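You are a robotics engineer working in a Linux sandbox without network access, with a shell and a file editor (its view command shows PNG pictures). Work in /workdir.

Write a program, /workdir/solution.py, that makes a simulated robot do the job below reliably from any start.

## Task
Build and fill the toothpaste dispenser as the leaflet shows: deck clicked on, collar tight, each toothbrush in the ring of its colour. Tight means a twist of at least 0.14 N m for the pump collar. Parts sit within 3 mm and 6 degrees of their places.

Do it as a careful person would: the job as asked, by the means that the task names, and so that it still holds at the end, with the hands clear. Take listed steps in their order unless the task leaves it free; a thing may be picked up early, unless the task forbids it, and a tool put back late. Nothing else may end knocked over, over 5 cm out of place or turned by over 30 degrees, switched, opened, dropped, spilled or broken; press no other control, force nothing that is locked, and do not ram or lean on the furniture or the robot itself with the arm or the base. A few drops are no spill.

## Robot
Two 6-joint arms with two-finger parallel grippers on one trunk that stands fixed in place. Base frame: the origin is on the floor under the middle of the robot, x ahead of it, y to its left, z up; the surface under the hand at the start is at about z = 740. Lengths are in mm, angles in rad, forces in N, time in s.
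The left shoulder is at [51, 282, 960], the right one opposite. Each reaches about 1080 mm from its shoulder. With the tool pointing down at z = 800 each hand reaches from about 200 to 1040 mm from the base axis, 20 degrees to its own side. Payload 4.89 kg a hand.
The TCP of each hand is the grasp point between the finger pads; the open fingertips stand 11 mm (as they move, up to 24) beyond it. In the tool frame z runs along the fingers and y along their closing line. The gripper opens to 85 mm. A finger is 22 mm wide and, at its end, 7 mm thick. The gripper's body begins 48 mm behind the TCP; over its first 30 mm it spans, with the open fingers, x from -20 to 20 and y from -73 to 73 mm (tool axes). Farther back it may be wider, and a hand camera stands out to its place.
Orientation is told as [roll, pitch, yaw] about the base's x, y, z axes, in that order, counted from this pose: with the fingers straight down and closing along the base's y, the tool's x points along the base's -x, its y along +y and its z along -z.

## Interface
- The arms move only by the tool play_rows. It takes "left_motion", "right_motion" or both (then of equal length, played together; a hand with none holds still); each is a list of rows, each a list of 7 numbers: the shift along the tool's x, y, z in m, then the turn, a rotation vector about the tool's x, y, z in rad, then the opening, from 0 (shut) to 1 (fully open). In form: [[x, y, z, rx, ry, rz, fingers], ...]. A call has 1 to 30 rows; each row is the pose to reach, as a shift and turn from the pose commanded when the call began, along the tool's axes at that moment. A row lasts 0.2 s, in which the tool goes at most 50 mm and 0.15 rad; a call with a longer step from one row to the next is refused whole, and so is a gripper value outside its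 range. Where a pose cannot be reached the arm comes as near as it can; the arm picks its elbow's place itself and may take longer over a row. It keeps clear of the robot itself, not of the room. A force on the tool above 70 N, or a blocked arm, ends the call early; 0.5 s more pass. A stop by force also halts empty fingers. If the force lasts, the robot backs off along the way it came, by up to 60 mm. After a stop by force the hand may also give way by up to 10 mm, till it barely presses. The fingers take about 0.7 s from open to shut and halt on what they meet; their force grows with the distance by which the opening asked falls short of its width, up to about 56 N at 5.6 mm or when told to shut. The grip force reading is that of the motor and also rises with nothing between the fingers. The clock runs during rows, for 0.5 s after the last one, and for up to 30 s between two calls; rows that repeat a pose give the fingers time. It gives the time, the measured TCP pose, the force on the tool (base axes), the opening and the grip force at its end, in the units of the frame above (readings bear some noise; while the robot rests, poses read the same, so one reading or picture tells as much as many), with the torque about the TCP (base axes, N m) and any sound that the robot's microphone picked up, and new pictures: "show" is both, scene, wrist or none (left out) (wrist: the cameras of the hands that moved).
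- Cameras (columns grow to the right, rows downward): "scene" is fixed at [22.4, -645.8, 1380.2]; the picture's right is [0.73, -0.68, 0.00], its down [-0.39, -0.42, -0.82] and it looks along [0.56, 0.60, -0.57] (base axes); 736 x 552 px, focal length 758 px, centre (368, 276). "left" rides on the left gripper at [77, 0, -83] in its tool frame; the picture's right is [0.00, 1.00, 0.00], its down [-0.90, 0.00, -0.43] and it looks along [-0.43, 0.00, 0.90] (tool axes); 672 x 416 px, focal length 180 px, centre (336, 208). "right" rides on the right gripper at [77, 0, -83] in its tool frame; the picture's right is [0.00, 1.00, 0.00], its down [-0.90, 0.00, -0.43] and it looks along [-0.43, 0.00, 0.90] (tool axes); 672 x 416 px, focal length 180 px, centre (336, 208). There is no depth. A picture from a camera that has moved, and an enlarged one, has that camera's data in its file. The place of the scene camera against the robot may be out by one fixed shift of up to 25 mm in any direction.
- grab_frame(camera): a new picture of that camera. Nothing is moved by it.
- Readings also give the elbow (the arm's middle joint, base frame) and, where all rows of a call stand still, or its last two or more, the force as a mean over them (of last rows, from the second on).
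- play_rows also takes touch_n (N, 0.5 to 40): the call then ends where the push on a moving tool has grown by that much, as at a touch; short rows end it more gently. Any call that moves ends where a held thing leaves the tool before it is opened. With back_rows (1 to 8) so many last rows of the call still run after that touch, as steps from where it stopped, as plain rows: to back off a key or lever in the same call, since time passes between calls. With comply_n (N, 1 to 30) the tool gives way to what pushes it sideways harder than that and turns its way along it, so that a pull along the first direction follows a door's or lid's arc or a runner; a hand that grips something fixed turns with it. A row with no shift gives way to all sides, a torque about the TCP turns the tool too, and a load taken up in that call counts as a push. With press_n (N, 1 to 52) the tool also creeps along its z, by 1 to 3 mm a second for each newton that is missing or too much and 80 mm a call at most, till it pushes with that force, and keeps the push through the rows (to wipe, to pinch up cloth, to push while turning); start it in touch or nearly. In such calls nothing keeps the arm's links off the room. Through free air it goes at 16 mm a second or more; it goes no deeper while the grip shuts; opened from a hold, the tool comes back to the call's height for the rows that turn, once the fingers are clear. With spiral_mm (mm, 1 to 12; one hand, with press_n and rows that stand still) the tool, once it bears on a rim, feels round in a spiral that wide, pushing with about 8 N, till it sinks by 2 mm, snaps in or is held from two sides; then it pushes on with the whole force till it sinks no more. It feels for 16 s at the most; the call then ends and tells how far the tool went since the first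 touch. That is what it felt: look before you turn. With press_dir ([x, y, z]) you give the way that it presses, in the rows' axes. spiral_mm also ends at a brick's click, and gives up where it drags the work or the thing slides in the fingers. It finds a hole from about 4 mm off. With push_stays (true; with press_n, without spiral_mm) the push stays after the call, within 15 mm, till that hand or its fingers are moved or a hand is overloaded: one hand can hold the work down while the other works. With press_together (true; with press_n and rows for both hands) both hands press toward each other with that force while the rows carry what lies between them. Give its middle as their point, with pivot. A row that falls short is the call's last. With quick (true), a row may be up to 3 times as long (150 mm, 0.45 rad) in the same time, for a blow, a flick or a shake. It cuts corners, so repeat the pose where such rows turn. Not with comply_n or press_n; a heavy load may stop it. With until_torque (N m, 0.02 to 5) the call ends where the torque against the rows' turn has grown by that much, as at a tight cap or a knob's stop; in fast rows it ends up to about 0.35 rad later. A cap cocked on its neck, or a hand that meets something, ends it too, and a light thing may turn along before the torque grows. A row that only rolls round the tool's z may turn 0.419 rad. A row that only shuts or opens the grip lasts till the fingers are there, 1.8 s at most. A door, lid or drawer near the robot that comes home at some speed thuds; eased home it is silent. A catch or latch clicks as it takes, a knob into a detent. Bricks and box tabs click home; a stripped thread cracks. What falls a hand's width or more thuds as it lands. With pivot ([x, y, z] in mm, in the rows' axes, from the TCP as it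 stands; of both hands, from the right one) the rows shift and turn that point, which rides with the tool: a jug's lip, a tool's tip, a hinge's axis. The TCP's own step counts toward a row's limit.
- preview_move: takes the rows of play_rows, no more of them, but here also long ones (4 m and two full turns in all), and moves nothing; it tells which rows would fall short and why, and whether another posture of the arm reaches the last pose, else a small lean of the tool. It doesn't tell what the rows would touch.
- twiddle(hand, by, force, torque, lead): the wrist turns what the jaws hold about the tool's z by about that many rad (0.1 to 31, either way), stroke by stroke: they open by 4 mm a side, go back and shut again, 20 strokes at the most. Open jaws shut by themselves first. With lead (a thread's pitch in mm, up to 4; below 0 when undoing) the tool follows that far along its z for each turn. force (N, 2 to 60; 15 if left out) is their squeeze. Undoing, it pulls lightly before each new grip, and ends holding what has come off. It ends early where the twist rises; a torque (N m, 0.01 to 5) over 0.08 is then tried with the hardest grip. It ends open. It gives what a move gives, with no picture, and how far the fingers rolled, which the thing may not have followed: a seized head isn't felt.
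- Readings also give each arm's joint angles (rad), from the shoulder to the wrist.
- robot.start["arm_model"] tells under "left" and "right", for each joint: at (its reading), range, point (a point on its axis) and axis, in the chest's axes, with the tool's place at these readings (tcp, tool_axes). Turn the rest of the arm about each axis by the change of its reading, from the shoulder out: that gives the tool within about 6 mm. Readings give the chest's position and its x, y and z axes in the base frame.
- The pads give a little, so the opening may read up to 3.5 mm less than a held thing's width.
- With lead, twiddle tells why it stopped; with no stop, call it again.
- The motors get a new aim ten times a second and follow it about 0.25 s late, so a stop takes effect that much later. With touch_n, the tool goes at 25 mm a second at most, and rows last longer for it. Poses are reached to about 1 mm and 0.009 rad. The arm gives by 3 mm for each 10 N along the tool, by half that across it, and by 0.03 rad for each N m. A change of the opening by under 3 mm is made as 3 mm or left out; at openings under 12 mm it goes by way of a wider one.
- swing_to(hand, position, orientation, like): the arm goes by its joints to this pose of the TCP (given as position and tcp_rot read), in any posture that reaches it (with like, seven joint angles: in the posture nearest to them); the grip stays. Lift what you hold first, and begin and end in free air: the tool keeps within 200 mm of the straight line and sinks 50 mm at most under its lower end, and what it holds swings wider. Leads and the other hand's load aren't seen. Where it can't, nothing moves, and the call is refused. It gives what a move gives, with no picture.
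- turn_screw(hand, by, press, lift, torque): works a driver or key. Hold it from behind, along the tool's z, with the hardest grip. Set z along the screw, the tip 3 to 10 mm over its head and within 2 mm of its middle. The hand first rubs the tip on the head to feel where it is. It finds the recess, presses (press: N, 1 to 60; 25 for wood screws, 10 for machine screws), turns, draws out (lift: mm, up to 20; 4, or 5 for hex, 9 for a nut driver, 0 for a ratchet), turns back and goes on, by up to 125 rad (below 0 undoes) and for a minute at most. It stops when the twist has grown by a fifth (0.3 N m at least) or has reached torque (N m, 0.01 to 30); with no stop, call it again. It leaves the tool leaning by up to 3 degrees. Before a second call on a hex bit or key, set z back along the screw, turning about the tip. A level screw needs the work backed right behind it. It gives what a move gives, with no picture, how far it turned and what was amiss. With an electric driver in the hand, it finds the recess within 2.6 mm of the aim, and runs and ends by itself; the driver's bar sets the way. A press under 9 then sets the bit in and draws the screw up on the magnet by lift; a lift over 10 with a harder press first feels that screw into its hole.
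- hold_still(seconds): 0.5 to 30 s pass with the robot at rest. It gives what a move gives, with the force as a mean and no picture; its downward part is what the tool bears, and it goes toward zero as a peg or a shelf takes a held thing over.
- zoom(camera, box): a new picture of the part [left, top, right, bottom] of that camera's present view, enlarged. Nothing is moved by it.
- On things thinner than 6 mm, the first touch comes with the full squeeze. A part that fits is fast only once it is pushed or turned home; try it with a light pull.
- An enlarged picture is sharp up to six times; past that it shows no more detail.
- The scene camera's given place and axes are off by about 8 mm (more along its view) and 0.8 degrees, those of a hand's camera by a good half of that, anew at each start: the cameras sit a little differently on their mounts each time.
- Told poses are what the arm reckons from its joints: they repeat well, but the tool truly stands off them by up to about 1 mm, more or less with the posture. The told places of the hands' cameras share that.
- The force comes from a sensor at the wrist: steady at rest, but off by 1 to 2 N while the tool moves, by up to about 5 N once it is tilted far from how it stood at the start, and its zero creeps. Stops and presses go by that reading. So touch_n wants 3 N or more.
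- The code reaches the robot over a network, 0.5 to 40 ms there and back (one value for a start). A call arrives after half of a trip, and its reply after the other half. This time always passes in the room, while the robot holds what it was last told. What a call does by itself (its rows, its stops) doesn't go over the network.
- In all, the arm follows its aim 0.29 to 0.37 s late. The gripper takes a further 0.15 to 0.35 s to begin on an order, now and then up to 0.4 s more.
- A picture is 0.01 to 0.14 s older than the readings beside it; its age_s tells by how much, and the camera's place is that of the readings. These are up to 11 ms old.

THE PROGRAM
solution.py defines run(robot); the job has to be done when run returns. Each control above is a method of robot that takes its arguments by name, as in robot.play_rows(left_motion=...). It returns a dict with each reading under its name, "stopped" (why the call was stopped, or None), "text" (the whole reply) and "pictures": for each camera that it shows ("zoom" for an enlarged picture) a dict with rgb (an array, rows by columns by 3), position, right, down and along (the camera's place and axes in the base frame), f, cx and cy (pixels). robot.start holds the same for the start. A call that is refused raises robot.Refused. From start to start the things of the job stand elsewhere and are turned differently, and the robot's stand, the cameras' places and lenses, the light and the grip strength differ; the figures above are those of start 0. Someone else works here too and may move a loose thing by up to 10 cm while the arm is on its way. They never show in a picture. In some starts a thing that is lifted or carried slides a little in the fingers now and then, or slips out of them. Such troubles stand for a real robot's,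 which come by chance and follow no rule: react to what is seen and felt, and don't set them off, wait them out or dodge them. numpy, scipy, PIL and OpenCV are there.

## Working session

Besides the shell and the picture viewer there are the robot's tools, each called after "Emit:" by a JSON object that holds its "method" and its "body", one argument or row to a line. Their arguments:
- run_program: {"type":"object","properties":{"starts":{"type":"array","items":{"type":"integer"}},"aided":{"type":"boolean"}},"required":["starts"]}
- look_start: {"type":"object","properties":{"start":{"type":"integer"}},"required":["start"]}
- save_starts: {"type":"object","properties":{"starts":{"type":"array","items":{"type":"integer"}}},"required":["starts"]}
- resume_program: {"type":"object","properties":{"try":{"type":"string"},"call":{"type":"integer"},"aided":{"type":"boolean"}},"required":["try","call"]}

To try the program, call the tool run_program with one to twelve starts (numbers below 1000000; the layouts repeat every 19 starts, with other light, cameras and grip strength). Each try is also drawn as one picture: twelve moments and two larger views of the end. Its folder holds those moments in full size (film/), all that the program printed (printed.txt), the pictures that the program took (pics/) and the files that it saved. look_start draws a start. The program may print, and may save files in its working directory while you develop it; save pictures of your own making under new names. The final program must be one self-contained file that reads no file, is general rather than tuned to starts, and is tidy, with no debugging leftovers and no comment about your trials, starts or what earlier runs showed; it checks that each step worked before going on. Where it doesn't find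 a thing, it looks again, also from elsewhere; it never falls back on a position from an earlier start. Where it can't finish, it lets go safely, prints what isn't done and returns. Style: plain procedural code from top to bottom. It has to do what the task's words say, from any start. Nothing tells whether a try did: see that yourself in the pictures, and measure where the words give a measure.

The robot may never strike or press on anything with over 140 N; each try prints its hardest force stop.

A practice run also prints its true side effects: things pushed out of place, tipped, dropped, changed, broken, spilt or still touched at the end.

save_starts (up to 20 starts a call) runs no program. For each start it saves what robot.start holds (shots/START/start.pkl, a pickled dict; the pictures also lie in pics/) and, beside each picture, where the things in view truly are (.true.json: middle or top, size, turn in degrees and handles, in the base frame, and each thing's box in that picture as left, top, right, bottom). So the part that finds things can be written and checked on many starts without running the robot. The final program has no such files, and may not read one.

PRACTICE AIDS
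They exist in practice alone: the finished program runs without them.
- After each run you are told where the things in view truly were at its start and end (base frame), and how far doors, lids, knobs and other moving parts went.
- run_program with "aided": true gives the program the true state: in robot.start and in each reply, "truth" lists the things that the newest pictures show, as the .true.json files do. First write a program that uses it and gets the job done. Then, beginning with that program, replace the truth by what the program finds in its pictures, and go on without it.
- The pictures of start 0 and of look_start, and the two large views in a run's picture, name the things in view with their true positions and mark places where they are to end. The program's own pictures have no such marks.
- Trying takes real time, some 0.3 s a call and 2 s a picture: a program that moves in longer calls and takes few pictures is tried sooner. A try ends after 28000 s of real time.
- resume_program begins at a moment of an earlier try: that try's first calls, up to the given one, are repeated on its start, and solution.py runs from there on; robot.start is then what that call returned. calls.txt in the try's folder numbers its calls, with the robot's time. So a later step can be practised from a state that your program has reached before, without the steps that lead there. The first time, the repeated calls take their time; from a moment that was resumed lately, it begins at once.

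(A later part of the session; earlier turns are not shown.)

```bash
cd /workdir && cat src/00_head.py src/50_arm.py src/60_plan.py
```

```text
"""Builds and fills the toothpaste dispenser with two arms and their wrist cameras.

Lengths are in mm. A pose is a 4 x 4 matrix in the base frame. A part's own frame has its
origin in the middle of its foot, z up and y toward the back, as it sits in the dispenser.
"""
import functools
import itertools

import cv2
import numpy as np
from scipy.optimize import least_squares
from scipy.spatial.transform import Rotation

TABLE = 740.0
HANDS = ("left", "right")
SIDE = {"left": 1, "right": -1}
OTHER = {"left": "right", "right": "left"}
UP = np.array([0.0, 0.0, 1.0])


# ---------------------------------------------------------------- poses

def shift(x=0.0, y=0.0, z=0.0):
    pose = np.eye(4)
    pose[:3, 3] = x, y, z
    return pose


def turn(axis, degrees):
    i, j = {"x": (1, 2), "y": (2, 0), "z": (0, 1)}[axis]
    c, s = np.cos(np.radians(degrees)), np.sin(np.radians(degrees))
    pose = np.eye(4)
    pose[i, i], pose[i, j], pose[j, i], pose[j, j] = c, -s, s, c
    return pose


def inverse(pose):
    return np.linalg.inv(pose)


def apply(pose, points):
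    return np.asarray(points, float) @ pose[:3, :3].T + pose[:3, 3]


def nudged(pose, step, pivot):
    """The pose shifted by step[:3] and turned by the rotation vector step[3:] about pivot."""
    motion = np.eye(4)
    motion[:3, :3] = Rotation.from_rotvec(step[3:6]).as_matrix()
    motion[:3, 3] = pivot + step[:3] - motion[:3, :3] @ pivot
    return motion @ pose


def rotation_vector(pose):
    return Rotation.from_matrix(pose[:3, :3]).as_rotvec()


def heading(pose):
    return np.degrees(np.arctan2(pose[1, 0], pose[0, 0]))


def ground_plan(pose):
    """The place and heading of a pose, without its height and tilt."""
    return shift(*pose[:2, 3]) @ turn("z", heading(pose))


def angle_between(a, b):
    return np.degrees(np.arctan2(np.linalg.norm(np.cross(a, b)), np.dot(a, b)))


def unit(vectors):
    return vectors / np.maximum(np.linalg.norm(vectors, axis=-1, keepdims=True), 1e-12)


DOWN = turn("y", 180)



# ---------------------------------------------------------------- the arms and their grippers

UPPER_ARM, FOREARM, WRIST_ASIDE, WRIST_LINK, HAND_LENGTH = 425.0, 392.0, 134.0, 100.0, 242.0
OPEN = 85.0
BOWL = np.unique(lathe([(0, -65), (32, -56), (56, -32), (65, 0)], corners=10).reshape(-1, 3), axis=0)


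def shoulder(hand):
    return np.array([60.0, 420.0 * SIDE[hand], 960.0])


def joints(hand, tool):
    """The six joint angles for a tool pose, elbow up, or None if it is out of reach."""
    side, pointing = SIDE[hand], tool[:3, 2]
    wrist = tool[:3, 3] - HAND_LENGTH * pointing - shoulder(hand)
    if wrist[0] < 150 or np.hypot(*wrist[:2]) < 220 or pointing[2] > -0.45:
        return None
    bearing = np.arctan2(wrist[1], wrist[0]) + side * np.arcsin(WRIST_ASIDE / np.hypot(*wrist[:2]))
    outward, aside = turn("z", np.degrees(bearing))[:3, :2].T
    link = unit(np.cross(pointing, aside))
    end = wrist - WRIST_LINK * link
    out, up = end @ outward, end[2]
    stretch = (out ** 2 + up ** 2 - UPPER_ARM ** 2 - FOREARM ** 2) / (2 * UPPER_ARM * FOREARM)
    roll = side * np.arctan2(np.cross(link, tool[:3, 0]) @ pointing, -link @ tool[:3, 0])
    if stretch > 0.97 or abs(roll) > 3.02:
        return None
    elbow = np.arccos(stretch)
    lift = np.arctan2(out, up) - np.arctan2(FOREARM * np.sin(elbow), UPPER_ARM + FOREARM * stretch)
    return np.array([bearing, lift, elbow, np.arctan2(link @ outward, link[2]), np.arccos(-side * pointing @ aside), roll])


def posture(hand, angles):
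    """The tool pose for the joint angles, and the arm's line from the elbow to the wrist."""
    side = SIDE[hand]
    bearing, lift, elbow, pitch, swing, roll = angles
    outward, aside = turn("z", np.degrees(bearing))[:3, :2].T
    upper, fore, link = (outward * np.sin(a) + UP * np.cos(a) for a in (lift, lift + elbow, pitch))
    pointing = -side * np.cos(swing) * aside + np.sin(swing) * np.cross(aside, link)
    across = np.cross(pointing, link) * np.sin(side * roll) - link * np.cos(roll)
    chain = shoulder(hand) + np.cumsum([UPPER_ARM * upper, FOREARM * fore, -side * WRIST_ASIDE * aside,
                                        WRIST_LINK * link], axis=0)
    tool = shift(*(chain[-1] + HAND_LENGTH * pointing))
    tool[:3, :3] = np.c_[across, np.cross(pointing, across), pointing]
    return tool, chain


def fingertip(opening):
    """How far the fingertips stand beyond the TCP."""
    return np.sqrt(57.15 ** 2 - (opening / 2 - 5.5) ** 2) - 32.5


def gripper_boxes(opening):
    half, tip = opening / 2, fingertip(opening)
    finger = [(11, half, half + 7, tip - 38, tip), (11, half + 7, half + 14, tip - 38, tip - 6),
              (16, half, half + 15, tip - 60, tip - 36), (16, half + 15, half + 32, tip - 60, tip - 43),
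              (20, 8, 55 + 18 * opening / OPEN, -90, tip - 60)]
    body = [(-20, 20, -42, 42, -98, -48), (-40, 40, -40, 40, -200, -96), (-54, -30, -17, 17, -122, -78),
            (40, 66, -14, 14, -142, -110), (64, 100, -16, 16, -120, -80)]
    return [(-x, x, *sorted((side * y0, side * y1)), z0, z1) for x, y0, y1, z0, z1 in finger for side in (-1, 1)] + body


@functools.cache
def gripper_model(opening):
    """What a wrist camera sees of its own gripper, a little enlarged."""
    return mesh([("black", box(*np.add(limits, [-1.5, 1.5, -0.7, 0.7, 0, 1.5]))) for limits in gripper_boxes(opening)[:11]])


@functools.cache
def gripper_dots(opening):
    dots = []
    for limits in np.reshape(gripper_boxes(opening), (-1, 3, 2)):
        spacing = 4 if limits[2, 1] > -30 else 9
        lines = [np.linspace(low, high, int((high - low) / spacing) + 2) for low, high in limits]
        grid = np.stack(np.meshgrid(*lines), axis=-1).reshape(-1, 3)
        dots.append(grid[np.isclose(grid[:, :, None], limits).any((1, 2))])
    return np.concatenate(dots)


def arm_dots(hand, angles):
    """Dots on the underside of the forearm and the wrist."""
    chain = posture(hand, angles)[1]
    middles = np.concatenate([np.linspace(a, b, 8) for a, b in itertools.pairwise(chain)])
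    return (middles[:, None] + BOWL).reshape(-1, 3)


def tool_pose(job, hand):
    pose = shift(*job["reading"][hand + "_position"])
    pose[:3, :3] = Rotation.from_euler("xyz", job["reading"][hand + "_tcp_rot"]).as_matrix()
    return pose @ DOWN


def line(start, end, pace=40.0):
    """Poses along the straight way between two poses, at most pace apart."""
    step = np.r_[end[:3, 3] - start[:3, 3], rotation_vector(end @ inverse(start))]
    count = int(max(np.linalg.norm(step[:3]) / pace, np.linalg.norm(step[3:]) / 0.13)) + 1
    return [nudged(start, step * k / count, start[:3, 3]) for k in range(1, count + 1)]


def lag(job, hand):
    return np.linalg.norm((tool_pose(job, hand) - job["aim"][hand])[:3, 3])


def play(job, hand, poses, **options):
    """Sends a hand through the poses, one a row. Tells whether it came to the end."""
    for first in range(0, len(poses), 22):
        batch = poses[first:first + 22]
        steps = [inverse(job["aim"][hand]) @ pose for pose in batch]
        rows = [np.r_[step[:3, 3] / 1000, rotation_vector(step), job["opening"][hand] / OPEN].tolist() for step in steps]
        job["reading"], job["aim"][hand] = job["robot"].play_rows(**{hand + "_motion": rows}, **options), batch[-1]
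        heard(job, hand)  # DEBUG
        job["clicked"] |= any(sound in job["reading"]["text"] for sound in ("snap", "click"))
        if job["reading"]["stopped"]:
            job["aim"][hand] = tool_pose(job, hand)
            return False
    if lag(job, hand) > 2 and "press_n" not in options:
        job["reading"] = job["robot"].hold_still(seconds=0.8)
    if (short := lag(job, hand)) > 2:
        note(job, "   lag", hand, (tool_pose(job, hand) - job["aim"][hand])[:3, 3])  # DEBUG
        job["aim"][hand] = tool_pose(job, hand)
    return short < 12


def move(job, hand, goal, pace=40.0, **options):
    return play(job, hand, line(job["aim"][hand], goal, pace) + [goal], **options)


def rise(job, hand, height, pace=20.0):
    return move(job, hand, shift(z=height) @ job["aim"][hand], pace)


def set_fingers(job, hand, opening):
    """Opens or shuts the fingers. Gives the opening that they then read."""
    job["opening"][hand] = float(np.clip(opening, 0, OPEN))
    play(job, hand, [job["aim"][hand]] * 3)
    return job["reading"][hand + "_gripper_width"]


def settle(job, hand, goal, spot, tolerance=0.25):
    """Goes to a pose and trims it until a spot that rides with the tool is where it should be."""
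    move(job, hand, goal, 10)
    for extra in (0, 0, 0.05, 0.1, 0.15):
        tool = tool_pose(job, hand)
        miss = np.r_[apply(goal, spot) - apply(tool, spot), rotation_vector(goal @ inverse(tool))]
        if np.abs(miss * (1, 1, 1, 40, 40, 80)).max() < tolerance + extra or np.linalg.norm(miss) > 4:
            return
        play(job, hand, [nudged(job["aim"][hand], 0.7 * miss, apply(tool, spot))] * 2)

# ---------------------------------------------------------------- room to move

MAP_CORNER = np.array([100.0, -1050.0])
MAP_SIZE = np.array([1250, 1950])
MARGINS = (1, 3, 7, 14)
HOVER = 55.0
CRUISE = 95.0
LOOKOUT = 1070.0
RELEASE = 7.0
HOME_DEPTH = 38.0
PARKED = {hand: shift(300, 430 * SIDE[hand], 1130) @ DOWN for hand in HANDS}


def map_cells(points):
    return np.clip(np.rint(points[..., :2] - MAP_CORNER), 0, MAP_SIZE - 1).astype(np.int32)


def height_maps(job, *without):
    """The height of what stands on the table, mm by mm, once for each margin around the things."""
    faces = np.concatenate([apply(pose, MODELS[name]["faces"]) for name, pose in job["poses"].items() if name not in without]
                           or [np.zeros((0, 3, 3))])
    tops, cells = faces[:, :, 2].max(1), map_cells(faces)
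    heights = np.full(MAP_SIZE[::-1], TABLE, np.float32)
    for k in np.argsort(tops):
        cv2.fillConvexPoly(heights, cells[k], max(float(tops[k]), TABLE))
    maps = []
    for margin in range(1, MARGINS[-1] + 1):
        heights = cv2.dilate(heights, cv2.getStructuringElement((cv2.MORPH_RECT, cv2.MORPH_CROSS)[margin % 2], (3, 3)))
        if margin in MARGINS:
            maps.append(heights)
    return np.dstack(maps)


def headroom(maps, points):
    """How far the points stay above everything, for each margin."""
    cells = map_cells(points)
    return (points[:, 2:] - maps[cells[:, 1], cells[:, 0]]).min(0)


def stance_cost(maps, hand, tool, openings):
    """How awkward and how cramped a tool pose is; infinite if it cannot be taken."""
    angles = joints(hand, tool)
    if angles is None or abs(angles[5]) > 2.95:
        return np.inf
    dots = np.concatenate([arm_dots(hand, angles), *[apply(tool, gripper_dots(round(width))) for width in openings]])
    cramped = (np.inf, 4, 1.2, 0.3, 0)[(headroom(maps, dots) > 1).sum()]
    return cramped + (angle_between(tool[:3, 2], -UP) / 30) ** 2 + 6 * max(0.65 - angles[2], 0) + 0.1 * abs(angles[5])


def raised(hand, tool, height):
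    """The tool pose lifted to at least a height, and drawn back if it is out of reach there."""
    lifted = shift(z=max(height - tool[2, 3], 0)) @ tool
    back = unit((shoulder(hand) - tool[:3, 3]) * (1, 1, 0))
    options = (shift(*(back * distance)) @ lifted for distance in range(0, 400, 10))
    return next((pose for pose in options if joints(hand, pose) is not None), None)


def swing(hand, start, end):
    """Poses along the way on which all joints turn evenly."""
    first, last = joints(hand, start), joints(hand, end)
    rough = [posture(hand, angles)[0] for angles in np.linspace(first, last, 5)]
    count = 4 * max(len(line(a, b)) for a, b in itertools.pairwise(rough))
    shares = np.r_[0.4, np.arange(1, count), count - 0.4, count] / count
    return [posture(hand, first + share * (last - first))[0] for share in shares]


def route(job, hand, goal):
    """Poses that lead up, across and down to the goal, clear of everything, or None."""
    name, grip = job["held"][hand] or (None, None)
    maps, start = height_maps(job, name), job["aim"][hand]
    dots = gripper_dots(round(job["opening"][hand]))
    if name:
        dots = np.r_[dots, apply(grip, MODELS[name]["dots"])]

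    def room(tool):
        angles = joints(hand, tool)
        return np.full(len(MARGINS), -np.inf) if angles is None else headroom(maps, np.r_[apply(tool, dots), arm_dots(hand, angles)])

    hanging = max(-(dots @ tool[2, :3]).min() for tool in (start, goal))
    for height in np.arange(max(min(start[2, 3], goal[2, 3]), TABLE + CRUISE + hanging), 1250, 20):
        a, b = raised(hand, start, height), raised(hand, goal, height)
        if a is None or b is None or joints(hand, goal) is None:
            return None
        up, across, down = line(start, a, 25), swing(hand, a, b), line(b, goal, 25)
        if (all(room(tool)[-1] > 15 for tool in [a] + across)
                and all(room(tool)[-1] > 10 for p, q in itertools.pairwise(across) for tool in line(p, q, 15)[:-1])
                and all(room(tool)[0] >= min(room(end)[0] - 1, 0) for end, leg in ((start, up), (goal, down)) for tool in leg)):
            return up + across + down
    return None


def parked(job, hand):
    return np.linalg.norm((job["aim"][hand] - PARKED[hand])[:3, 3]) < 15


def travel(job, hand, goal):
    """Parks the other arm and brings this one to the goal. Tells whether it got there."""
    other = OTHER[hand]
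    if goal is None or not (goal is PARKED[hand] or parked(job, other) or travel(job, other, PARKED[other])):
        return False
    poses = route(job, hand, goal)
    if poses is None or not play(job, hand, poses + [goal] * 2):
        note(job, "   TRAVEL FAILED", hand, poses is None, six(goal))  # DEBUG
        return False
    return job["aim"][hand] is goal or move(job, hand, goal, 10)


# ---------------------------------------------------------------- where parts are held and where they go

def grasps(spot, width, depth, yaws, leans, drop=0.0, cost=0.0, flips=(0, 180)):
    """Ways to hold a part about a spot, with the fingertips depth beyond it.

    At yaw 0 the fingers close along the part's y. The part is let go drop short of its seat.
    """
    return [{"tool": shift(*spot) @ turn("z", yaw) @ turn("y", lean) @ DOWN @ turn("z", flip) @ shift(z=depth - fingertip(width)),
             "width": width, "drop": drop, "cost": cost}
            for yaw in yaws for lean in leans for flip in flips]


LEANS = (0, -12, 12, -25, 25)
ALL_ROUND = range(0, 180, 30)
STEEP = (-55, -45, -35, 35, 45, 55)
GRASPS = {
    "pump": (grasps((0, 0, 50), 32, 10, (0, 90), LEANS, drop=12)
             + grasps((0, 0, 74), 24, 7, ALL_ROUND, (*LEANS, -45, 45), drop=12, cost=4)),
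    "brush rest": (grasps((0, 0, 43), 6, 11, (90,), LEANS) + grasps((0, 0, 45), 6, 4, (90,), STEEP, cost=1)
                   + grasps((0, 0, 43), 22, 11, (0,), (*LEANS, -38, 38), cost=2)),
    "paddle": grasps((0, 0, 52), 52, 7, (90,), LEANS, drop=17) + grasps((0, 0, 36), 52, -9.8, (90,), (-45, 45), drop=25, cost=8),
    "drawer": (grasps((0, -48, 15), 14, 8, (90,), (0,), drop=8, flips=(180,))
               + grasps((0, -46, 15), 14, 7, (90,), (10, 20), drop=30, cost=2, flips=(180,))
               + grasps((0, -39.6, 20), 20.8, 8, (0,), (0,), drop=44, cost=3)),
    "deck": grasps((-3, 13, 26), 6, 6.5, (0,), (0,)),
    "collar": (grasps((0, 0, 9), 38, 6, ALL_ROUND, (0,), drop=5)
               + grasps((0, 0, 12), 38, 3, ALL_ROUND, (*LEANS[1:], -45, 45), drop=5, cost=2)),
    "soap holder": grasps((0, 0, 12), 62, 6, (90,), (0,), drop=2) + grasps((0, 0, 12), 62, 5, (90,), LEANS[1:3], drop=3, cost=2),
    "soap": grasps((0, 0, 16), 38, 6, (0,), (0,), drop=3.5) + grasps((0, 0, 16), 52, 6, (90,), (0,), drop=3.5),
    "tube": grasps((0, 0, 50), 35, 7, (90,), STEEP),
    **dict.fromkeys(BEAKERS, grasps((0, 0, 72), 54, 10, ALL_ROUND, LEANS) + grasps((0, 0, 66), 53.5, 8, (90,), STEEP)),
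    **dict.fromkeys(BRUSHES, grasps((0, 0, 171), 12, 11, (90,), (*LEANS, -38, 38))
                    + grasps((0, -4.5, 171), 14, 11, (0,), LEANS, drop=6, cost=4)
                    + grasps((0, 0, 168), 12, -6.5, (90,), (-45, 45), drop=8, cost=8)
                    + grasps((0, -4.5, 168), 14, -6.5, (-20, -10, 0, 10, 20), (-45, 45), drop=8, cost=8)),
}

# spots by which a part that lies awkwardly can be shifted: the axes to close along, the width and the depths
SPANS = {
    "pump": [*[((0, 0, z), "xy", 32, (8, 2, -5)) for z in (14, 38)], ((0, 0, 72), "o", 24, (6, 2))],
    "brush rest": [((0, 0, 36), "x", 6, (8, 0)), ((0, 0, 36), "y", 22, (6,)),
                   *[((x, 0, 7.5), axes, width, (5, 0)) for x in (-34, 34) for axes, width in (("y", 28), ("z", 15))]],
    "paddle": [((0, 0, 28.5), "x", 52, (0.9, -16)), ((0, 0, 28.5), "z", 57, (0.9, -14)), ((0, 0, 28.5), "y", 4.4, (-14,))],
    "drawer": [((0, 0, 15), "x", 56, (8, -4)), ((0, -44, 15), "x", 14, (8,)), ((0, 0, 15), "z", 30, (-12, -22))],
    "deck": [((x, 13, 26), "y", 6, (6, 2)) for x in (-25, -3, 20)],
    "collar": [((0, 0, 8.5), "o", 38, (6, 3)), ((0, 0, 8.5), "x", 38, (-2,)), ((0, 0, 8.5), "z", 17, (0, -10))],
    "soap holder": [((0, 0, 8), "x", 62, (5, -2)), ((0, 0, 8), "y", 50, (5, -2)), ((0, 0, 8), "z", 16, (-10,))],
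    "soap": [((0, 0, 12), axes, width, (7, 2)) for axes, width in (("x", 52), ("y", 38), ("z", 24))],
    "tube": [((0, 0, 50), "x", 35, (7,)), ((0, 0, 40), "o", 33, (7, 4)), ((0, 0, 95), "x", 42, (6,)), ((0, 0, 11), "o", 12, (6,))],
    **dict.fromkeys(BEAKERS, [((0, 0, 66), "o", 53.5, (8,)), ((0, 0, 14), "o", 46, (8,)), ((0, 16, 39), "z", 78, (10,))]),
    **dict.fromkeys(BRUSHES, [((0, 0, z), "o", width, (3.5, -4.5)) for z, width in ((65, 11), (100, 13), (143, 6))]),
}
CLOSINGS = {"x": [turn("z", 90)], "y": [np.eye(4)], "z": [turn("x", 90)], "o": [turn("z", yaw) for yaw in range(0, 180, 15)]}

# where the fingertips push a part home
PUSHES = {
    "pump": grasps((0, 0, 82), 12, 0, ALL_ROUND, (0,)) + grasps((0, 0, 82), 12, -1.5, ALL_ROUND, (-12, 12), cost=2),
    "paddle": grasps((0, 0, 57), 0, 0, (90,), (0,)) + grasps((0, 0, 57), 0, -0.4, (90,), (-12, 12), cost=2),
    "drawer": grasps((0, -61, 15), 0, 3, (90,), (0,)) + grasps((0, -57, 25), 0, 6, (0,), (0,)),
    "deck": grasps((-3, 13, 32), 0, 0, (90,), (0,)),
}

# where the fingers close round a part, once or twice, to square it in its seat, and how much wider they come
PINCHES = {"tube": [(grasps((0, 0, 152), 2, 5, (0,), LEANS[:3]), 48)],
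           "soap": [(grasps((0, 0, 18), width, 4.5, (yaw,), (0,)), 10) for width, yaw in ((52, 90), (38, 0))]}
CASE_WALLS = grasps((0, -61, 55), 4, 7, (0,), LEANS) + grasps((50, 61, 55), 4, 7, (0,), LEANS) + grasps((116, 0, 55), 4, 7, (90,), LEANS)


@functools.cache
def spare_grasps(name):
    """Grasps from all sides in which both pads meet a part and nothing else of the gripper does."""
    found = []
    for spot, axes, width, depths in SPANS[name]:
        limits = np.reshape(gripper_boxes(width + 5), (-1, 1, 3, 2))
        for closing, depth in itertools.product([closing for axis in axes for closing in CLOSINGS[axis]], depths):
            cost = 8 - depth / 4 + np.linalg.norm(spot - MODELS[name]["middle"]) / 20
            for grasp in grasps((0, 0, 0), width, depth, (0,), range(0, 360, 15), cost=cost):
                tool = shift(*spot) @ closing @ grasp["tool"]
                dots = apply(inverse(tool), MODELS[name]["dots"])
                between = dots[(np.abs(dots[:, 0]) < 11) & (dots[:, 2] < fingertip(width) - 1), 1]
                if (len(between) and np.ptp(between) > width - 2
                        and not ((dots > limits[..., 0]) & (dots < limits[..., 1])).all(2).any()):
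                    found.append({**grasp, "tool": tool})
    return found


def seat_on(parent, spot, depth, yaws, way=UP, snug=0, nose=(0, 0, 0)):
    """A part's place on its parent.

    The part is free depth along the way out, and a tight fit for the last snug mm. Its nose enters first.
    """
    return {"parent": parent, "poses": [shift(*spot) @ turn("z", yaw) for yaw in yaws], "depth": depth,
            "way": np.array(way), "snug": snug, "nose": nose}


def resting_place(pose, depth):
    return {**seat_on(None, None, depth, ()), "poses": [pose]}


ANY_TURN = range(0, 360, 15)
SEATS = {
    "pump": seat_on("case", (-76, -22, 4), 18, (0, 90, 180, 270), snug=14),
    "brush rest": seat_on("case", (-45, 40, 4), 8, (0, 180)),
    "paddle": seat_on("case", (-76, -56.05, 4), 58, (0,)),
    "drawer": seat_on("case", (60, -31, 4), 64, (0,), (0, -1, 0), nose=(0, 32, 15)),
    "deck": seat_on("case", (0, 0, 56), 30, (0,), snug=3, nose=(-76, -22, 0)),
    "collar": seat_on("pump", (0, 0, 64), 18, ANY_TURN, snug=7),
    "soap holder": seat_on("deck", (2, -28, DECK_TOP), 6, (0, 180)),
    "soap": seat_on("soap holder", (0, 0, 4), 12, (0, 180)),
    **{name: seat_on("deck", (84, y, DECK_TOP), 7, ANY_TURN) for name, y in zip(BEAKERS, (31, -31))},
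    "tube": seat_on("pump", (0, 0, 59.5), 23, (0, 180), snug=4),
    **{name: seat_on("deck", (x, RING_Y, -49), 61, (0,), snug=4) for name, x in RING_X.items()},
}


def seat_poses(job, seat):
    """The poses in which a part is in a seat, and the way out of it."""
    parent = job["poses"].get(seat["parent"], np.eye(4))
    if seat["parent"] == "pump":
        parent = shift(*apply(parent, (0, 0, 80))) @ turn("z", heading(job["poses"]["case"])) @ shift(z=-80)
    return [parent @ pose for pose in seat["poses"]], parent[:3, :3] @ seat["way"]


def nearest(poses, pose):
    return max(poses, key=lambda other: np.sum(other[:3, :3] * pose[:3, :3]))


def offset(name, a, b):
    """How far apart two poses of a part are, in mm and in degrees."""
    middle = MODELS[name]["middle"]
    turned = angle_between(a[:3, 2], b[:3, 2]) if name in ROUND else np.degrees(np.linalg.norm(rotation_vector(inverse(a) @ b)))
    return np.linalg.norm(apply(a, middle) - apply(b, middle)), turned


def ways_to_take(job, maps, pose, options):
    """Each hand and grasp that can take a part from a pose, with its cost and the opening to come with."""
    found = []
    for hand, grasp in itertools.product(HANDS, options):
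        tool = pose @ grasp["tool"]
        if joints(hand, shift(z=HOVER) @ tool) is None:
            continue
        cost, opening = min((stance_cost(maps, hand, tool, (opening, grasp["width"])) + extra, opening)
                            for spare, extra in ((22, 0), (13, 0.5), (7, 1.5))
                            for opening in [min(grasp["width"] + spare, OPEN)])
        if cost < np.inf:
            crossing = max(-SIDE[hand] * tool[1, 3], 0) / 150
            doubt = sum(1.5 + 3 * (plan["grasp"] is grasp) for plan in job["failed"] if plan["hand"] == hand)
            found.append({"hand": hand, "grasp": grasp, "opening": opening, "cost": cost + grasp["cost"] + crossing + doubt})
    return sorted(found, key=lambda plan: plan["cost"])


def best_transfer(job, maps, takes, seat):
    """The cheapest of the ways to take a part that also brings it into a seat, or None."""
    (targets, way), best = seat_poses(job, seat), None
    for take, target in itertools.product(takes, targets):
        if best and take["cost"] >= best["cost"]:
            break
        hand, grasp = take["hand"], take["grasp"]
        tool = target @ grasp["tool"]
        before = shift(*(way * (seat["depth"] + 4))) @ tool
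        if joints(hand, shift(z=35) @ before) is None or stance_cost(maps, hand, before, (grasp["width"],)) == np.inf:
            continue
        cost = take["cost"] + stance_cost(maps, hand, shift(*(way * grasp["drop"])) @ tool, (grasp["width"], grasp["width"] + RELEASE))
        if cost < (best["cost"] if best else np.inf):
            best = {**take, "seat": seat, "target": target, "cost": cost}
    return best


def direct_transfer(job, maps, name, pose):
    return best_transfer(job, maps, ways_to_take(job, maps, pose, GRASPS[name]), SEATS[name])


def floor_plan(case):
    """Dots on the table under the case, and in front of it where the drawer and the fingers pass."""
    areas = [itertools.product(range(-120, 121, 5), range(-65, 66, 5), [0]), itertools.product(range(22, 99, 4), range(-160, -64, 4), [0])]
    return apply(case, list(itertools.chain(*areas)))


def case_site(job):
    """The pose nearest to its present one in which the case leaves room for the drawer, within reach."""
    case, maps = job["poses"]["case"], height_maps(job, "case", *(set(SEATS) - set(BRUSHES)))
    plan = floor_plan(np.eye(4))
    before = shift(y=-70, z=35) @ SEATS["drawer"]["poses"][0] @ GRASPS["drawer"][0]["tool"]
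    moves = itertools.product(range(-96, 97, 6), range(-96, 97, 6), range(-24, 25, 4))
    for x, y, yaw in sorted(moves, key=lambda step: np.linalg.norm(np.multiply(step, (1, 1, 2)))):
        moved = any((x, y, yaw))
        site = case @ shift(x, y) @ turn("z", yaw) if moved else case
        dots = apply(site, plan)
        if (headroom(maps, dots)[int(moved)] > -2 and inside(job["table"], dots).min() > 0
                and min(stance_cost(maps, hand, site @ before, (14,)) for hand in HANDS) < 2 - 0.5 * moved):
            return site
    return case


def free_space(maps, table, areas):
    """How far each place is from the table's edge, from the things on it and from areas that are to stay clear."""
    free = cv2.rectangle(np.zeros(maps.shape[:2], np.uint8), *map_cells(table + [[12], [-12]]), 1, -1)
    free[maps[:, :, -1] > TABLE + 0.5] = 0
    for area in areas:
        cv2.fillConvexPoly(free, cv2.convexHull(map_cells(area)), 0)
    return cv2.distanceTransform(free, cv2.DIST_L2, 3)


def free_spots(job, space, name, attitude):
    """A few poses on the bare table for a part in a given attitude and turn, the nearest first."""
    spots = np.stack(np.meshgrid(*[np.arange(*limits, 15) for limits in job["table"].T], [0]), axis=-1).reshape(-1, 3)
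    middle = apply(attitude, MODELS[name]["middle"]) * (1, 1, 0)
    corners = apply(attitude, MODELS[name]["extremes"]) - middle
    hull = corners[cv2.convexHull(corners[:, :2].astype(np.float32), returnPoints=False)[:, 0]]
    outline = np.concatenate([*np.linspace(hull, np.roll(hull, 1, axis=0), 25), *np.linspace(0, hull, 8)])
    room = np.min([space[tuple(map_cells(spots + point).T[::-1])] for point in outline], axis=0)
    detour = sum(np.linalg.norm((spots - job["poses"][other][:3, 3])[:, :2], axis=1) for other in (name, "case"))
    cost, poses = np.where(room > 6, detour - 4 * np.minimum(room, 35), np.inf), []
    while cost.min() < np.inf and len(poses) < 7:
        spot = spots[cost.argmin()]
        cost[np.linalg.norm(spots - spot, axis=1) < 110] = np.inf
        poses.append(shift(*(spot - middle)) @ attitude)
    return poses


def stopovers(job, space, name, attitudes):
    """Seats in which a part can be put down for the time being, on the table or in its block, and their costs."""
    found = [(resting_place(pose, 5), 1 + rank / 2) for attitude in attitudes for yaw in range(0, 360, 45)
             for rank, pose in enumerate(free_spots(job, space, name, turn("z", yaw) @ attitude))]
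    if name in job["homes"]:
        found += [(resting_place(job["homes"][name] @ turn("z", yaw), HOME_DEPTH), 1)
                  for yaw in range(0, 360, 30 if name in BRUSHES else 180)]
    return found


def best_stopover(job, name, *clear):
    """The first move on the cheapest way by which a part gets to its seat after being put down elsewhere, or None.

    If there are areas to clear, any place outside them will do.
    """
    maps = height_maps(job, name)
    space = free_space(maps, job["table"], [floor_plan(job["poses"]["case"]), *clear])
    takes = ways_to_take(job, maps, job["poses"][name], GRASPS[name] + spare_grasps(name))
    diagonal = [{"hand": hand, "grasp": grasp} for hand in HANDS for grasp in spare_grasps(name)
                if abs(grasp["tool"][:3, 1]).max() > 0.96 and abs(grasp["tool"][:3, 2]).max() < 0.72]
    for attitudes, holds in ((ATTITUDES[name], takes), (ATTITUDES[name] + FALLEN[name], takes + diagonal)):
        if not (takes and (stops := stopovers(job, space, name, attitudes))):
            continue
        costs = np.array([[stance_cost(maps, hold["hand"], seat["poses"][0] @ hold["grasp"]["tool"], (hold["grasp"]["width"] + RELEASE,))
                           + hold["grasp"]["cost"] + extra for hold in holds] for seat, extra in stops])
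        lasts = [direct_transfer(job, maps, name, seat["poses"][0]) for seat, _ in stops]
        onward = np.array([[last["cost"] if last else 100 if clear else np.inf] for last in lasts])
        for _ in range(3):
            onward = np.minimum(onward, (costs + (costs + onward).min(0)).min(1, keepdims=True))
        totals = (costs + onward)[:, :len(takes)] + [take["cost"] for take in takes]
        if totals.min() < np.inf:
            stop, take = np.unravel_index(totals.argmin(), totals.shape)
            return {**takes[take], "seat": stops[stop][0], "target": stops[stop][0]["poses"][0]}
    return None
```

```bash
cd /workdir && cat src/65_search.py src/70_look.py
```

```text
# ---------------------------------------------------------------- finding a part that has fallen

COURSES = 12
QUARTER_TURNS = Rotation.create_group("O")


@functools.cache
def aspects(name):
    """Directions from which a part may be seen and, for each, short pieces of its outline and the outline's length."""
    model, pieces, lengths = MODELS[name], [], []
    slopes = np.arccos(np.linspace(-1, 1, 500))
    cameras = Rotation.from_euler("yz", np.c_[slopes, 2.4 * np.arange(500)]).as_matrix()
    for axes in cameras:
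        view = {"eye": model["middle"] - 270 * axes[:, 2], "axes": axes, "f": 270, "centre": 250,
                "rgb": np.empty((500, 500)), "bodies": []}
        numbers, shares = contour(model, np.eye(4), view, [], 1.5)
        points = edge_points(model, numbers, shares) - model["middle"]
        along = unit(model["edges"][numbers, 1] - model["edges"][numbers, 0])
        chosen = np.linspace(0, len(numbers) - 1, 50).astype(int)
        pieces.append(np.r_[points[chosen], (points + along)[chosen]])
        lengths.append(len(numbers))
    return cameras[:, :, 2], np.array(pieces), np.array(lengths) / np.mean(lengths)


def skyline(view, maps):
    """For each pixel the height at which its ray meets the table or a known thing."""
    pixels, levels = np.argwhere(view["labels"] >= 0)[:, ::-1], np.full(view["labels"].shape, TABLE - 1)
    feet, tops = onto_plane(view, pixels, TABLE), onto_plane(view, pixels, TABLE + 1)
    for height in range(2, 150, 2):
        cells = map_cells(feet + height * (tops - feet))
        levels.flat[maps[cells[:, 1], cells[:, 0], 0] > TABLE + height] = TABLE + height
    return np.where(view["labels"] == COVERED, np.inf, levels)


def clue_distances(view, colours, known):
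    """How far each pixel is from an edge of each course that no known thing explains, and from each of the colours."""
    edges = cv2.Canny(view["rgb"].astype(np.uint8), 25, 50, L2gradient=True)
    for model, pose in known:
        for pixel in project(view, apply(pose, edge_points(model, *contour(model, pose, view, known, 2)))):
            cv2.circle(edges, np.rint(pixel).astype(int), 2, 0, -1)
    slopes = cv2.Sobel(view["rgb"], -1, 1, 0) + 1j * cv2.Sobel(view["rgb"], -1, 0, 1)
    doubled = np.angle(-(slopes ** 2).sum(2))
    masks = [(edges > 0) & (np.cos(doubled - 2 * np.pi * k / COURSES) > 0.8) for k in range(COURSES)]
    masks += [likeness(colour)[view["labels"]] > 0 for colour in colours]
    return np.dstack([cv2.distanceTransform((~mask).astype(np.uint8), cv2.DIST_L2, 3).clip(0, 999) for mask in masks])


def clue_scores(name, places, rotations, views, spread):
    """How well edges and colours lie within about spread mm of where they would, with the part's middle at each place."""
    model, (directions, pieces, lengths) = MODELS[name], aspects(name)
    colours = COURSES + np.unique(model["dot_colours"], return_inverse=True)[1][:40]
    edges, hits, seen = np.zeros((3, len(places)))
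    for view in views:
        rays = places - view["eye"]
        aspect = ((rays[:, None] @ rotations)[:, 0] @ directions.T).argmax(1)
        points = np.concatenate([pieces[aspect], np.tile(model["dots"][:40] - model["middle"], (len(places), 1, 1))], axis=1)
        points = points @ rotations.transpose(0, 2, 1) + places[:, None]
        starts, ends, dots = np.split(project(view, points), (50, 100), axis=1)
        courses = np.rint(np.arctan2(*(ends - starts).T[::-1]).T * COURSES / np.pi).astype(int) % COURSES
        pixels = np.concatenate([starts, dots], axis=1)
        columns, rows = np.moveaxis(np.rint(pixels * in_picture(view, pixels)[..., None]).astype(int), -1, 0)
        shown = in_picture(view, pixels) & (points[:, 50:, 2] > view["skyline"][rows, columns] - 2)
        gaps = view["clues"][rows, columns, np.c_[courses, np.tile(colours, (len(places), 1))]]
        near = 1 / (1 + (gaps * (rays @ view["axes"][:, 2:]) / view["f"] / spread) ** 2)
        edges += lengths[aspect] * (shown * (near - 0.3))[:, :50].mean(1)
        hits += (shown * near)[:, 50:].sum(1)
        seen += shown[:, 50:].sum(1)
    return (edges / len(views) + 0.1) * (hits / (seen + 2)) ** 2


def scattered(model, maps, spot, random, count=2000):
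    """Places of its middle and rotations with which a thing lies on whatever is near a spot."""
    places = spot + random.normal(size=(count, 3)) * 50
    tilts = random.normal(size=(count, 3)) * (0.4, 0.4, 0) * random.integers(2, size=(count, 1))
    rotations = (Rotation.from_rotvec(tilts) * Rotation.from_rotvec(np.outer(random.uniform(0, 2 * np.pi, count), UP))
                 * QUARTER_TURNS[random.integers(24, size=count)]).as_matrix()
    points = (np.r_[model["extremes"], model["dots"][:60]] - model["middle"]) @ rotations.transpose(0, 2, 1)
    cells = map_cells(points * random.uniform(0.5, 1, (count, 1, 1)) + places[:, None])
    places[:, 2] = (maps[cells[..., 1], cells[..., 0], 0] - points[..., 2]).max(1)
    return places, rotations


def varied(model, places, rotations, spread, random, count=70):
    """Each place and rotation, along with some that are a little off it, rolled or turned over."""
    scales = np.tile(np.linspace(0, spread, count), len(places))[:, None]
    lots = np.where(scales > 0, random.random(scales.shape), 1)
    own = Rotation.from_rotvec((lots < 0.15) * QUARTER_TURNS[random.integers(24, size=len(lots))].as_rotvec()
                               + (abs(lots - 0.5) < 0.1) * random.normal(size=scales.shape) * UP)
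    tilts = Rotation.from_rotvec(random.normal(size=(len(scales), 3)) * scales * 2.5 / np.ptp(model["corners"], axis=0).max())
    return (np.repeat(places, count, axis=0) + random.normal(size=(len(scales), 3)) * scales,
            tilts.as_matrix() @ np.repeat(rotations, count, axis=0) @ own.as_matrix())


def rough_pose(name, spot, views, known, maps):
    """The best supported pose of a part that lies in any way near a spot, narrowed down from many guesses."""
    model, random = MODELS[name], np.random.default_rng(0)
    views = [{**view, "skyline": skyline(view, maps), "clues": clue_distances(view, np.unique(model["dot_colours"]), known)}
             for view in views]
    batches = [scattered(model, maps, spot, random) for _ in range(20)]
    for spread in np.geomspace(7, 0.8, 24):
        scores = np.concatenate([clue_scores(name, *batch, views, spread) for batch in batches])
        places, rotations = map(np.concatenate, zip(*batches))
        order = np.argsort(-scores / (1 + np.square((places - spot)[:, :2] / 200).sum(1)))
        niches = np.rint(np.c_[places / 12, rotations[:, :, 2]][order] + random.random(6))
        best = order[np.sort(np.unique(niches, axis=0, return_index=True)[1])[:int(24 * spread)]]
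        batches = [varied(model, places[some], rotations[some], spread, random) for some in np.array_split(best, len(best) // 30 + 1)]
    pose = shift(*places[best[0]])
    pose[:3, :3] = rotations[best[0]]
    return pose @ shift(*-model["middle"])


def simplest(name, pose):
    """Of the poses in which a part looks the same, the one that is upright or has its back up."""
    if name in ("collar", "soap", "paddle") and pose[2, 2] < 0:
        pose = pose @ shift(*(2 * MODELS[name]["middle"])) @ DOWN
    turns = range(360) if name in ROUND else [heading(twin) for twin in SEATS[name]["poses"]]
    return max((pose @ turn("z", angle) for angle in turns), key=lambda twin: twin[2, 1])


def laid_like(model, pose, attitude):
    """The pose with the tilt and the height of an attitude."""
    middle = apply(pose, model["middle"])
    tilt = Rotation.align_vectors([UP], [pose[:3, :3] @ attitude[2, :3]])[0].as_rotvec()
    return nudged(pose, np.r_[(apply(attitude, model["middle"]) - middle) * UP, tilt], middle)


def locate(name, spot, views, known, maps):
    """The pose of a part near a spot, flat on the table if that fits about as well, and the share of its outline found."""
    model = MODELS[name]
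    pose, found = fit(model, rough_pose(name, spot, views, known, maps), views, known, LOOSE, tries=4)
    pose = simplest(name, facing(name, pose, views))
    laid = [laid_like(model, pose, attitude) for attitude in ATTITUDES[name] + FALLEN[name]]
    fits = [fit(model, option, views, known, STANDING, tries=4) for option in laid if max(offset(name, option, pose)) < 12]
    return max([(pose, 0.85 * found), *fits], key=lambda result: result[1])



# ---------------------------------------------------------------- looking at things

def zoom(job, hand, box):
    picture = job["robot"].zoom(camera=hand, box=[int(value) for value in box])["pictures"]["zoom"]
    tool = camera_pose(picture) @ inverse(job["lens"][hand]["place"])
    gripper = gripper_model(round(job["reading"][hand + "_gripper_width"]))
    for holder in HANDS:
        if job["held"][holder]:
            name, grip = job["held"][holder]
            job["poses"][name] = tool_pose(job, holder) @ grip
    keep_picture(job, hand, picture, tool)  # DEBUG
    return view_of(picture, job["mount"][hand], job["grey"].get(hand), [(gripper, tool)])


def view_from(job, hand, tool):
    lens = job["lens"][hand]
    return mounted({**lens, "told": tool @ lens["place"]}, job["mount"][hand])


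def look(job, hand, points):
    """An enlarged view of the points from where the hand stands."""
    lens = job["lens"][hand]
    pixels = project(view_from(job, hand, tool_pose(job, hand)), points)
    low, high = np.clip([pixels.min(0) - 10, pixels.max(0) + 10], 0, lens["size"])
    half = np.maximum(high - low, lens["size"] / 6) / 2
    middle = np.clip((low + high) / 2, half, lens["size"] - half)
    return zoom(job, hand, [*(middle - half), *(middle + half)])


def look_at(job, hand, name):
    """An enlarged view of as much of a thing as the gripper does not hide."""
    tool, dots = tool_pose(job, hand), apply(job["poses"][name], MODELS[name]["dots"])
    gripper = gripper_model(round(job["reading"][hand + "_gripper_width"]))
    shown = ~hidden(view_from(job, hand, tool)["eye"], dots, [(gripper, tool)])
    return look(job, hand, dots[shown] if shown.sum() > 30 else dots)


def others(job, *names):
    return [(MODELS[other], pose) for other, pose in job["poses"].items() if other not in names]


def middle_of(job, name):
    return apply(job["poses"][name], MODELS[name]["middle"])


def set_pose(job, name, pose):
    """Notes where a thing is. What is built into the dispenser moves with the case and the deck."""
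    if name in ("case", "deck") and name in job["built"]:
        motion = ground_plan(pose) @ inverse(ground_plan(job["poses"][name]))
        job["poses"].update({other: motion @ job["poses"][other] for other in job["built"]})
    job["poses"][name] = shift(z=max(TABLE - apply(pose, MODELS[name]["extremes"])[:, 2].min(), 0)) @ pose
    job["lost"].discard(name)


def measure(job, hand, name, *slacks):
    """Corrects the pose of a thing from a new picture, within the least slack that will do. Tells whether it was seen."""
    view, models = look_at(job, hand, name), DENTED_TUBES if name == "tube" else [MODELS[name]]
    fits = [max((fit(model, job["poses"][name], [view], others(job, name), slack) for model in models), key=lambda result: result[1])
            for slack in slacks]
    pose, found = fits[-1] if fits[-1][1] > 1.15 * fits[0][1] else fits[0]
    show_fit(job, name, view, pose, [f[1] for f in fits])  # DEBUG
    if found < SEEN:
        job["lost"].add(name)
        return False
    set_pose(job, name, pose)
    return True


def measure_grip(job, hand):
    """Corrects how the held part sits in the fingers. Tells whether it is still there."""
    name, grip = job["held"][hand]
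    tool = tool_pose(job, hand)
    job["poses"][name] = tool @ grip
    view = look_at(job, hand, name)
    model = tube_model(job["reading"][hand + "_gripper_width"] / 35.5) if name == "tube" else MODELS[name]

    def fitted(pose, slack, tries):
        return fit(model, pose, [view], others(job, name), slack, tool @ shift(z=15), tries)

    steady = fitted(tool @ grip, GRIPPED, 4)
    slides = [fitted(shift(z=-slide) @ tool @ grip, SLID, 4) for slide in range(0, 12, 2)]
    slid = fitted(max(slides, key=lambda result: result[1])[0], SLID, 10)
    pose, found = slid if slid[1] > 1.15 * steady[1] else steady
    show_fit(job, name, view, pose, (steady[1], slid[1]))  # DEBUG
    if found > SEEN:
        job["poses"][name], job["held"][hand] = pose, (name, inverse(tool) @ pose)
    return found > SEEN


def calibrate(job, hand):
    """Finds how a hand's camera sits on its mount by looking at the deck from several sides."""
    middle, views = apply(job["poses"]["deck"], (-15, 10, DECK_TOP)), []
    for yaw, lean, distance in ((-90, 0, 240), (-45, 0, 330), (0, -25, 230), (0, 10, 260), (45, 0, 330), (90, 0, 230), (135, 0, 250)):
        tool = shift(*middle) @ turn("z", SIDE[hand] * yaw) @ turn("y", lean) @ DOWN @ shift(-55, 0, 84 - distance)
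        if joints(hand, tool) is not None and travel(job, hand, tool):
            views.append(look(job, hand, apply(job["poses"]["deck"], MODELS["deck"]["corners"] * 1.1)))
    solved = solve_mount(views)
    note(job, "calibrated", hand, len(views), solved and (six(solved[0]), six(solved[1])))  # DEBUG
    if solved:
        job["mount"][hand], job["poses"]["deck"] = solved
        plate = apply(solved[1], MODELS["deck"]["dots"])
        greys = np.concatenate([sample(view["rgb"], project(mounted(view, solved[0]), plate)[None])[0] for view in views])
        job["grey"][hand] = np.median(greys / (greys[:, 1:2] + 1e-6), axis=0)
    return solved is not None


def overview(job, hand, x, y):
    """A wide view from high above a place, or from as near to it as the hand gets. Gives a list of one or none."""
    tool = raised(hand, shift(x, y, LOOKOUT) @ DOWN, LOOKOUT)
    return [zoom(job, hand, job["lens"][hand]["size"][[0, 1, 0, 1]] * (1 / 6, 0, 5 / 6, 2 / 3))] if travel(job, hand, tool) else []


def find_deck(job):
    """Looks over the table until the coloured rings of the deck are seen."""
    for (x, y), hand in itertools.product(((520, 40), (680, 100), (520, 300), (720, 350)), HANDS):
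        for view in overview(job, hand, x, SIDE[hand] * y):
            if (rings := ring_centres(view)) is not None:
                job["poses"]["deck"] = deck_pose(rings)
                return True
    return False


def survey(job, spots):
    """Wide views from above each of the (hand, x, y) spots."""
    return [view for hand, x, y in spots if not job["held"][hand] for view in overview(job, hand, x, y)]


def all_over(job, aside=0.0):
    x, y = job["hub"] + aside
    return [(hand, x + ahead, y + SIDE[hand] * out) for hand in HANDS[::-1]
            for ahead, out in ((60, 110), (290, 110), (290, 370), (60, 370))]


def home_poses(job, name):
    block, homes = HOMES.get(name, (None, []))
    return [job["poses"][block] @ pose for pose in homes if block in job["poses"]]


def best_match(job, name, views, attitudes):
    """Where wide views best show a thing, in its block or in one of the attitudes, and how well (0 to 1)."""
    if not views:
        return None, 0.0
    moving = [name]
    if name in ("case", "deck") and name in job["built"]:
        attitudes, moving = [shift(z=job["poses"][name][2, 3])], job["built"]
    pose, support = detect(MODELS[name], home_poses(job, name), attitudes, views, others(job, *moving), job["table"])
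    note(job, "identify", name, round(support, 2), pose is not None and six(pose))  # DEBUG
    return facing(name, pose, views) if name in BRUSHES and support else pose, support


def take_stock(job):
    """Finds the table and all that is on it. Gives the names of the things that were not found."""
    missing, views = SEARCH_ORDER, []
    job["hub"] = job["poses"]["deck"][:2, 3]
    for aside in (0, -90, 90):
        if missing:
            views += survey(job, all_over(job, aside))
            job["table"] = table_limits(views)
            for name in missing:
                pose, support = best_match(job, name, views, ATTITUDES[name])
                if support > 0.1:
                    set_pose(job, name, pose)
            missing = [name for name in missing if name not in job["poses"]]
    return missing


def viewpoints(job, spot, lean):
    """Hands and tool poses for a look at a spot from all round."""
    maps, found = height_maps(job, *job["lost"]), []
    for yaw in range(0, 360, 45):
        tool = shift(*spot) @ turn("z", yaw) @ turn("y", -lean) @ DOWN @ shift(-20, 0, -170)
        cost, hand = min((stance_cost(maps, hand, tool, (OPEN,)) + 2 * parked(job, hand), hand) for hand in HANDS if not job["held"][hand])
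        if cost < np.inf:
            found.append((hand, tool))
    return found


def search_near(job, name, spot):
    """Looks closely from several sides for a part that may lie in any way near a spot. Tells whether it was found."""
    maps, spot = height_maps(job, *job["lost"]), np.r_[spot[:2], TABLE + 70]
    region = lathe([(130, TABLE), (100, TABLE + 100)], *spot[:2]).reshape(-1, 3)
    stands = max((viewpoints(job, spot, lean) for lean in (8, 25)), key=lambda found: min(len(found), 3))
    stands = sorted(stands[::1 + (len(stands) > 5)], key=lambda stand: parked(job, stand[0]))
    views = [look(job, hand, region) for hand, tool in stands if travel(job, hand, tool)]
    if len(views) < 2:
        return False
    pose, found = locate(name, spot, views, others(job, *job["lost"]), maps)
    show_search(job, name, views, spot, pose, found)  # DEBUG
    if found > 0.22:
        set_pose(job, name, pose)
    return found > 0.22


def find_again(job, name):
    """Looks for a thing around where it was, then all over the table. Tells whether it was found."""
    x, y, _ = spot = middle_of(job, name)
    hand = min(HANDS, key=lambda hand: (job["held"][hand] is not None, -SIDE[hand] * y))
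    around = [(hand, x + ahead, y + aside) for ahead, aside in ((40, -90), (220, 0), (40, 90))]
    whole = name in ("case", "deck") and name in job["built"]
    for spots in (around, all_over(job), all_over(job, 90)):
        pose, support = best_match(job, name, survey(job, spots), ATTITUDES[name] + FALLEN[name])
        if support > (0.1 if whole else 0.3) and any(pose[2, :3] @ usual[2, :3] > 0.99 for usual in ATTITUDES[name]):
            set_pose(job, name, pose)
            return True
        places = [apply(pose, MODELS[name]["middle"])] if support > 0.05 else []
        if spots is around:
            places.insert(int(support > 0.2), spot)
        if not whole and any(search_near(job, name, place) for place in places):
            return True
    return False


def find_lost(job):
    return all(find_again(job, name) for name in sorted(job["lost"]))
```

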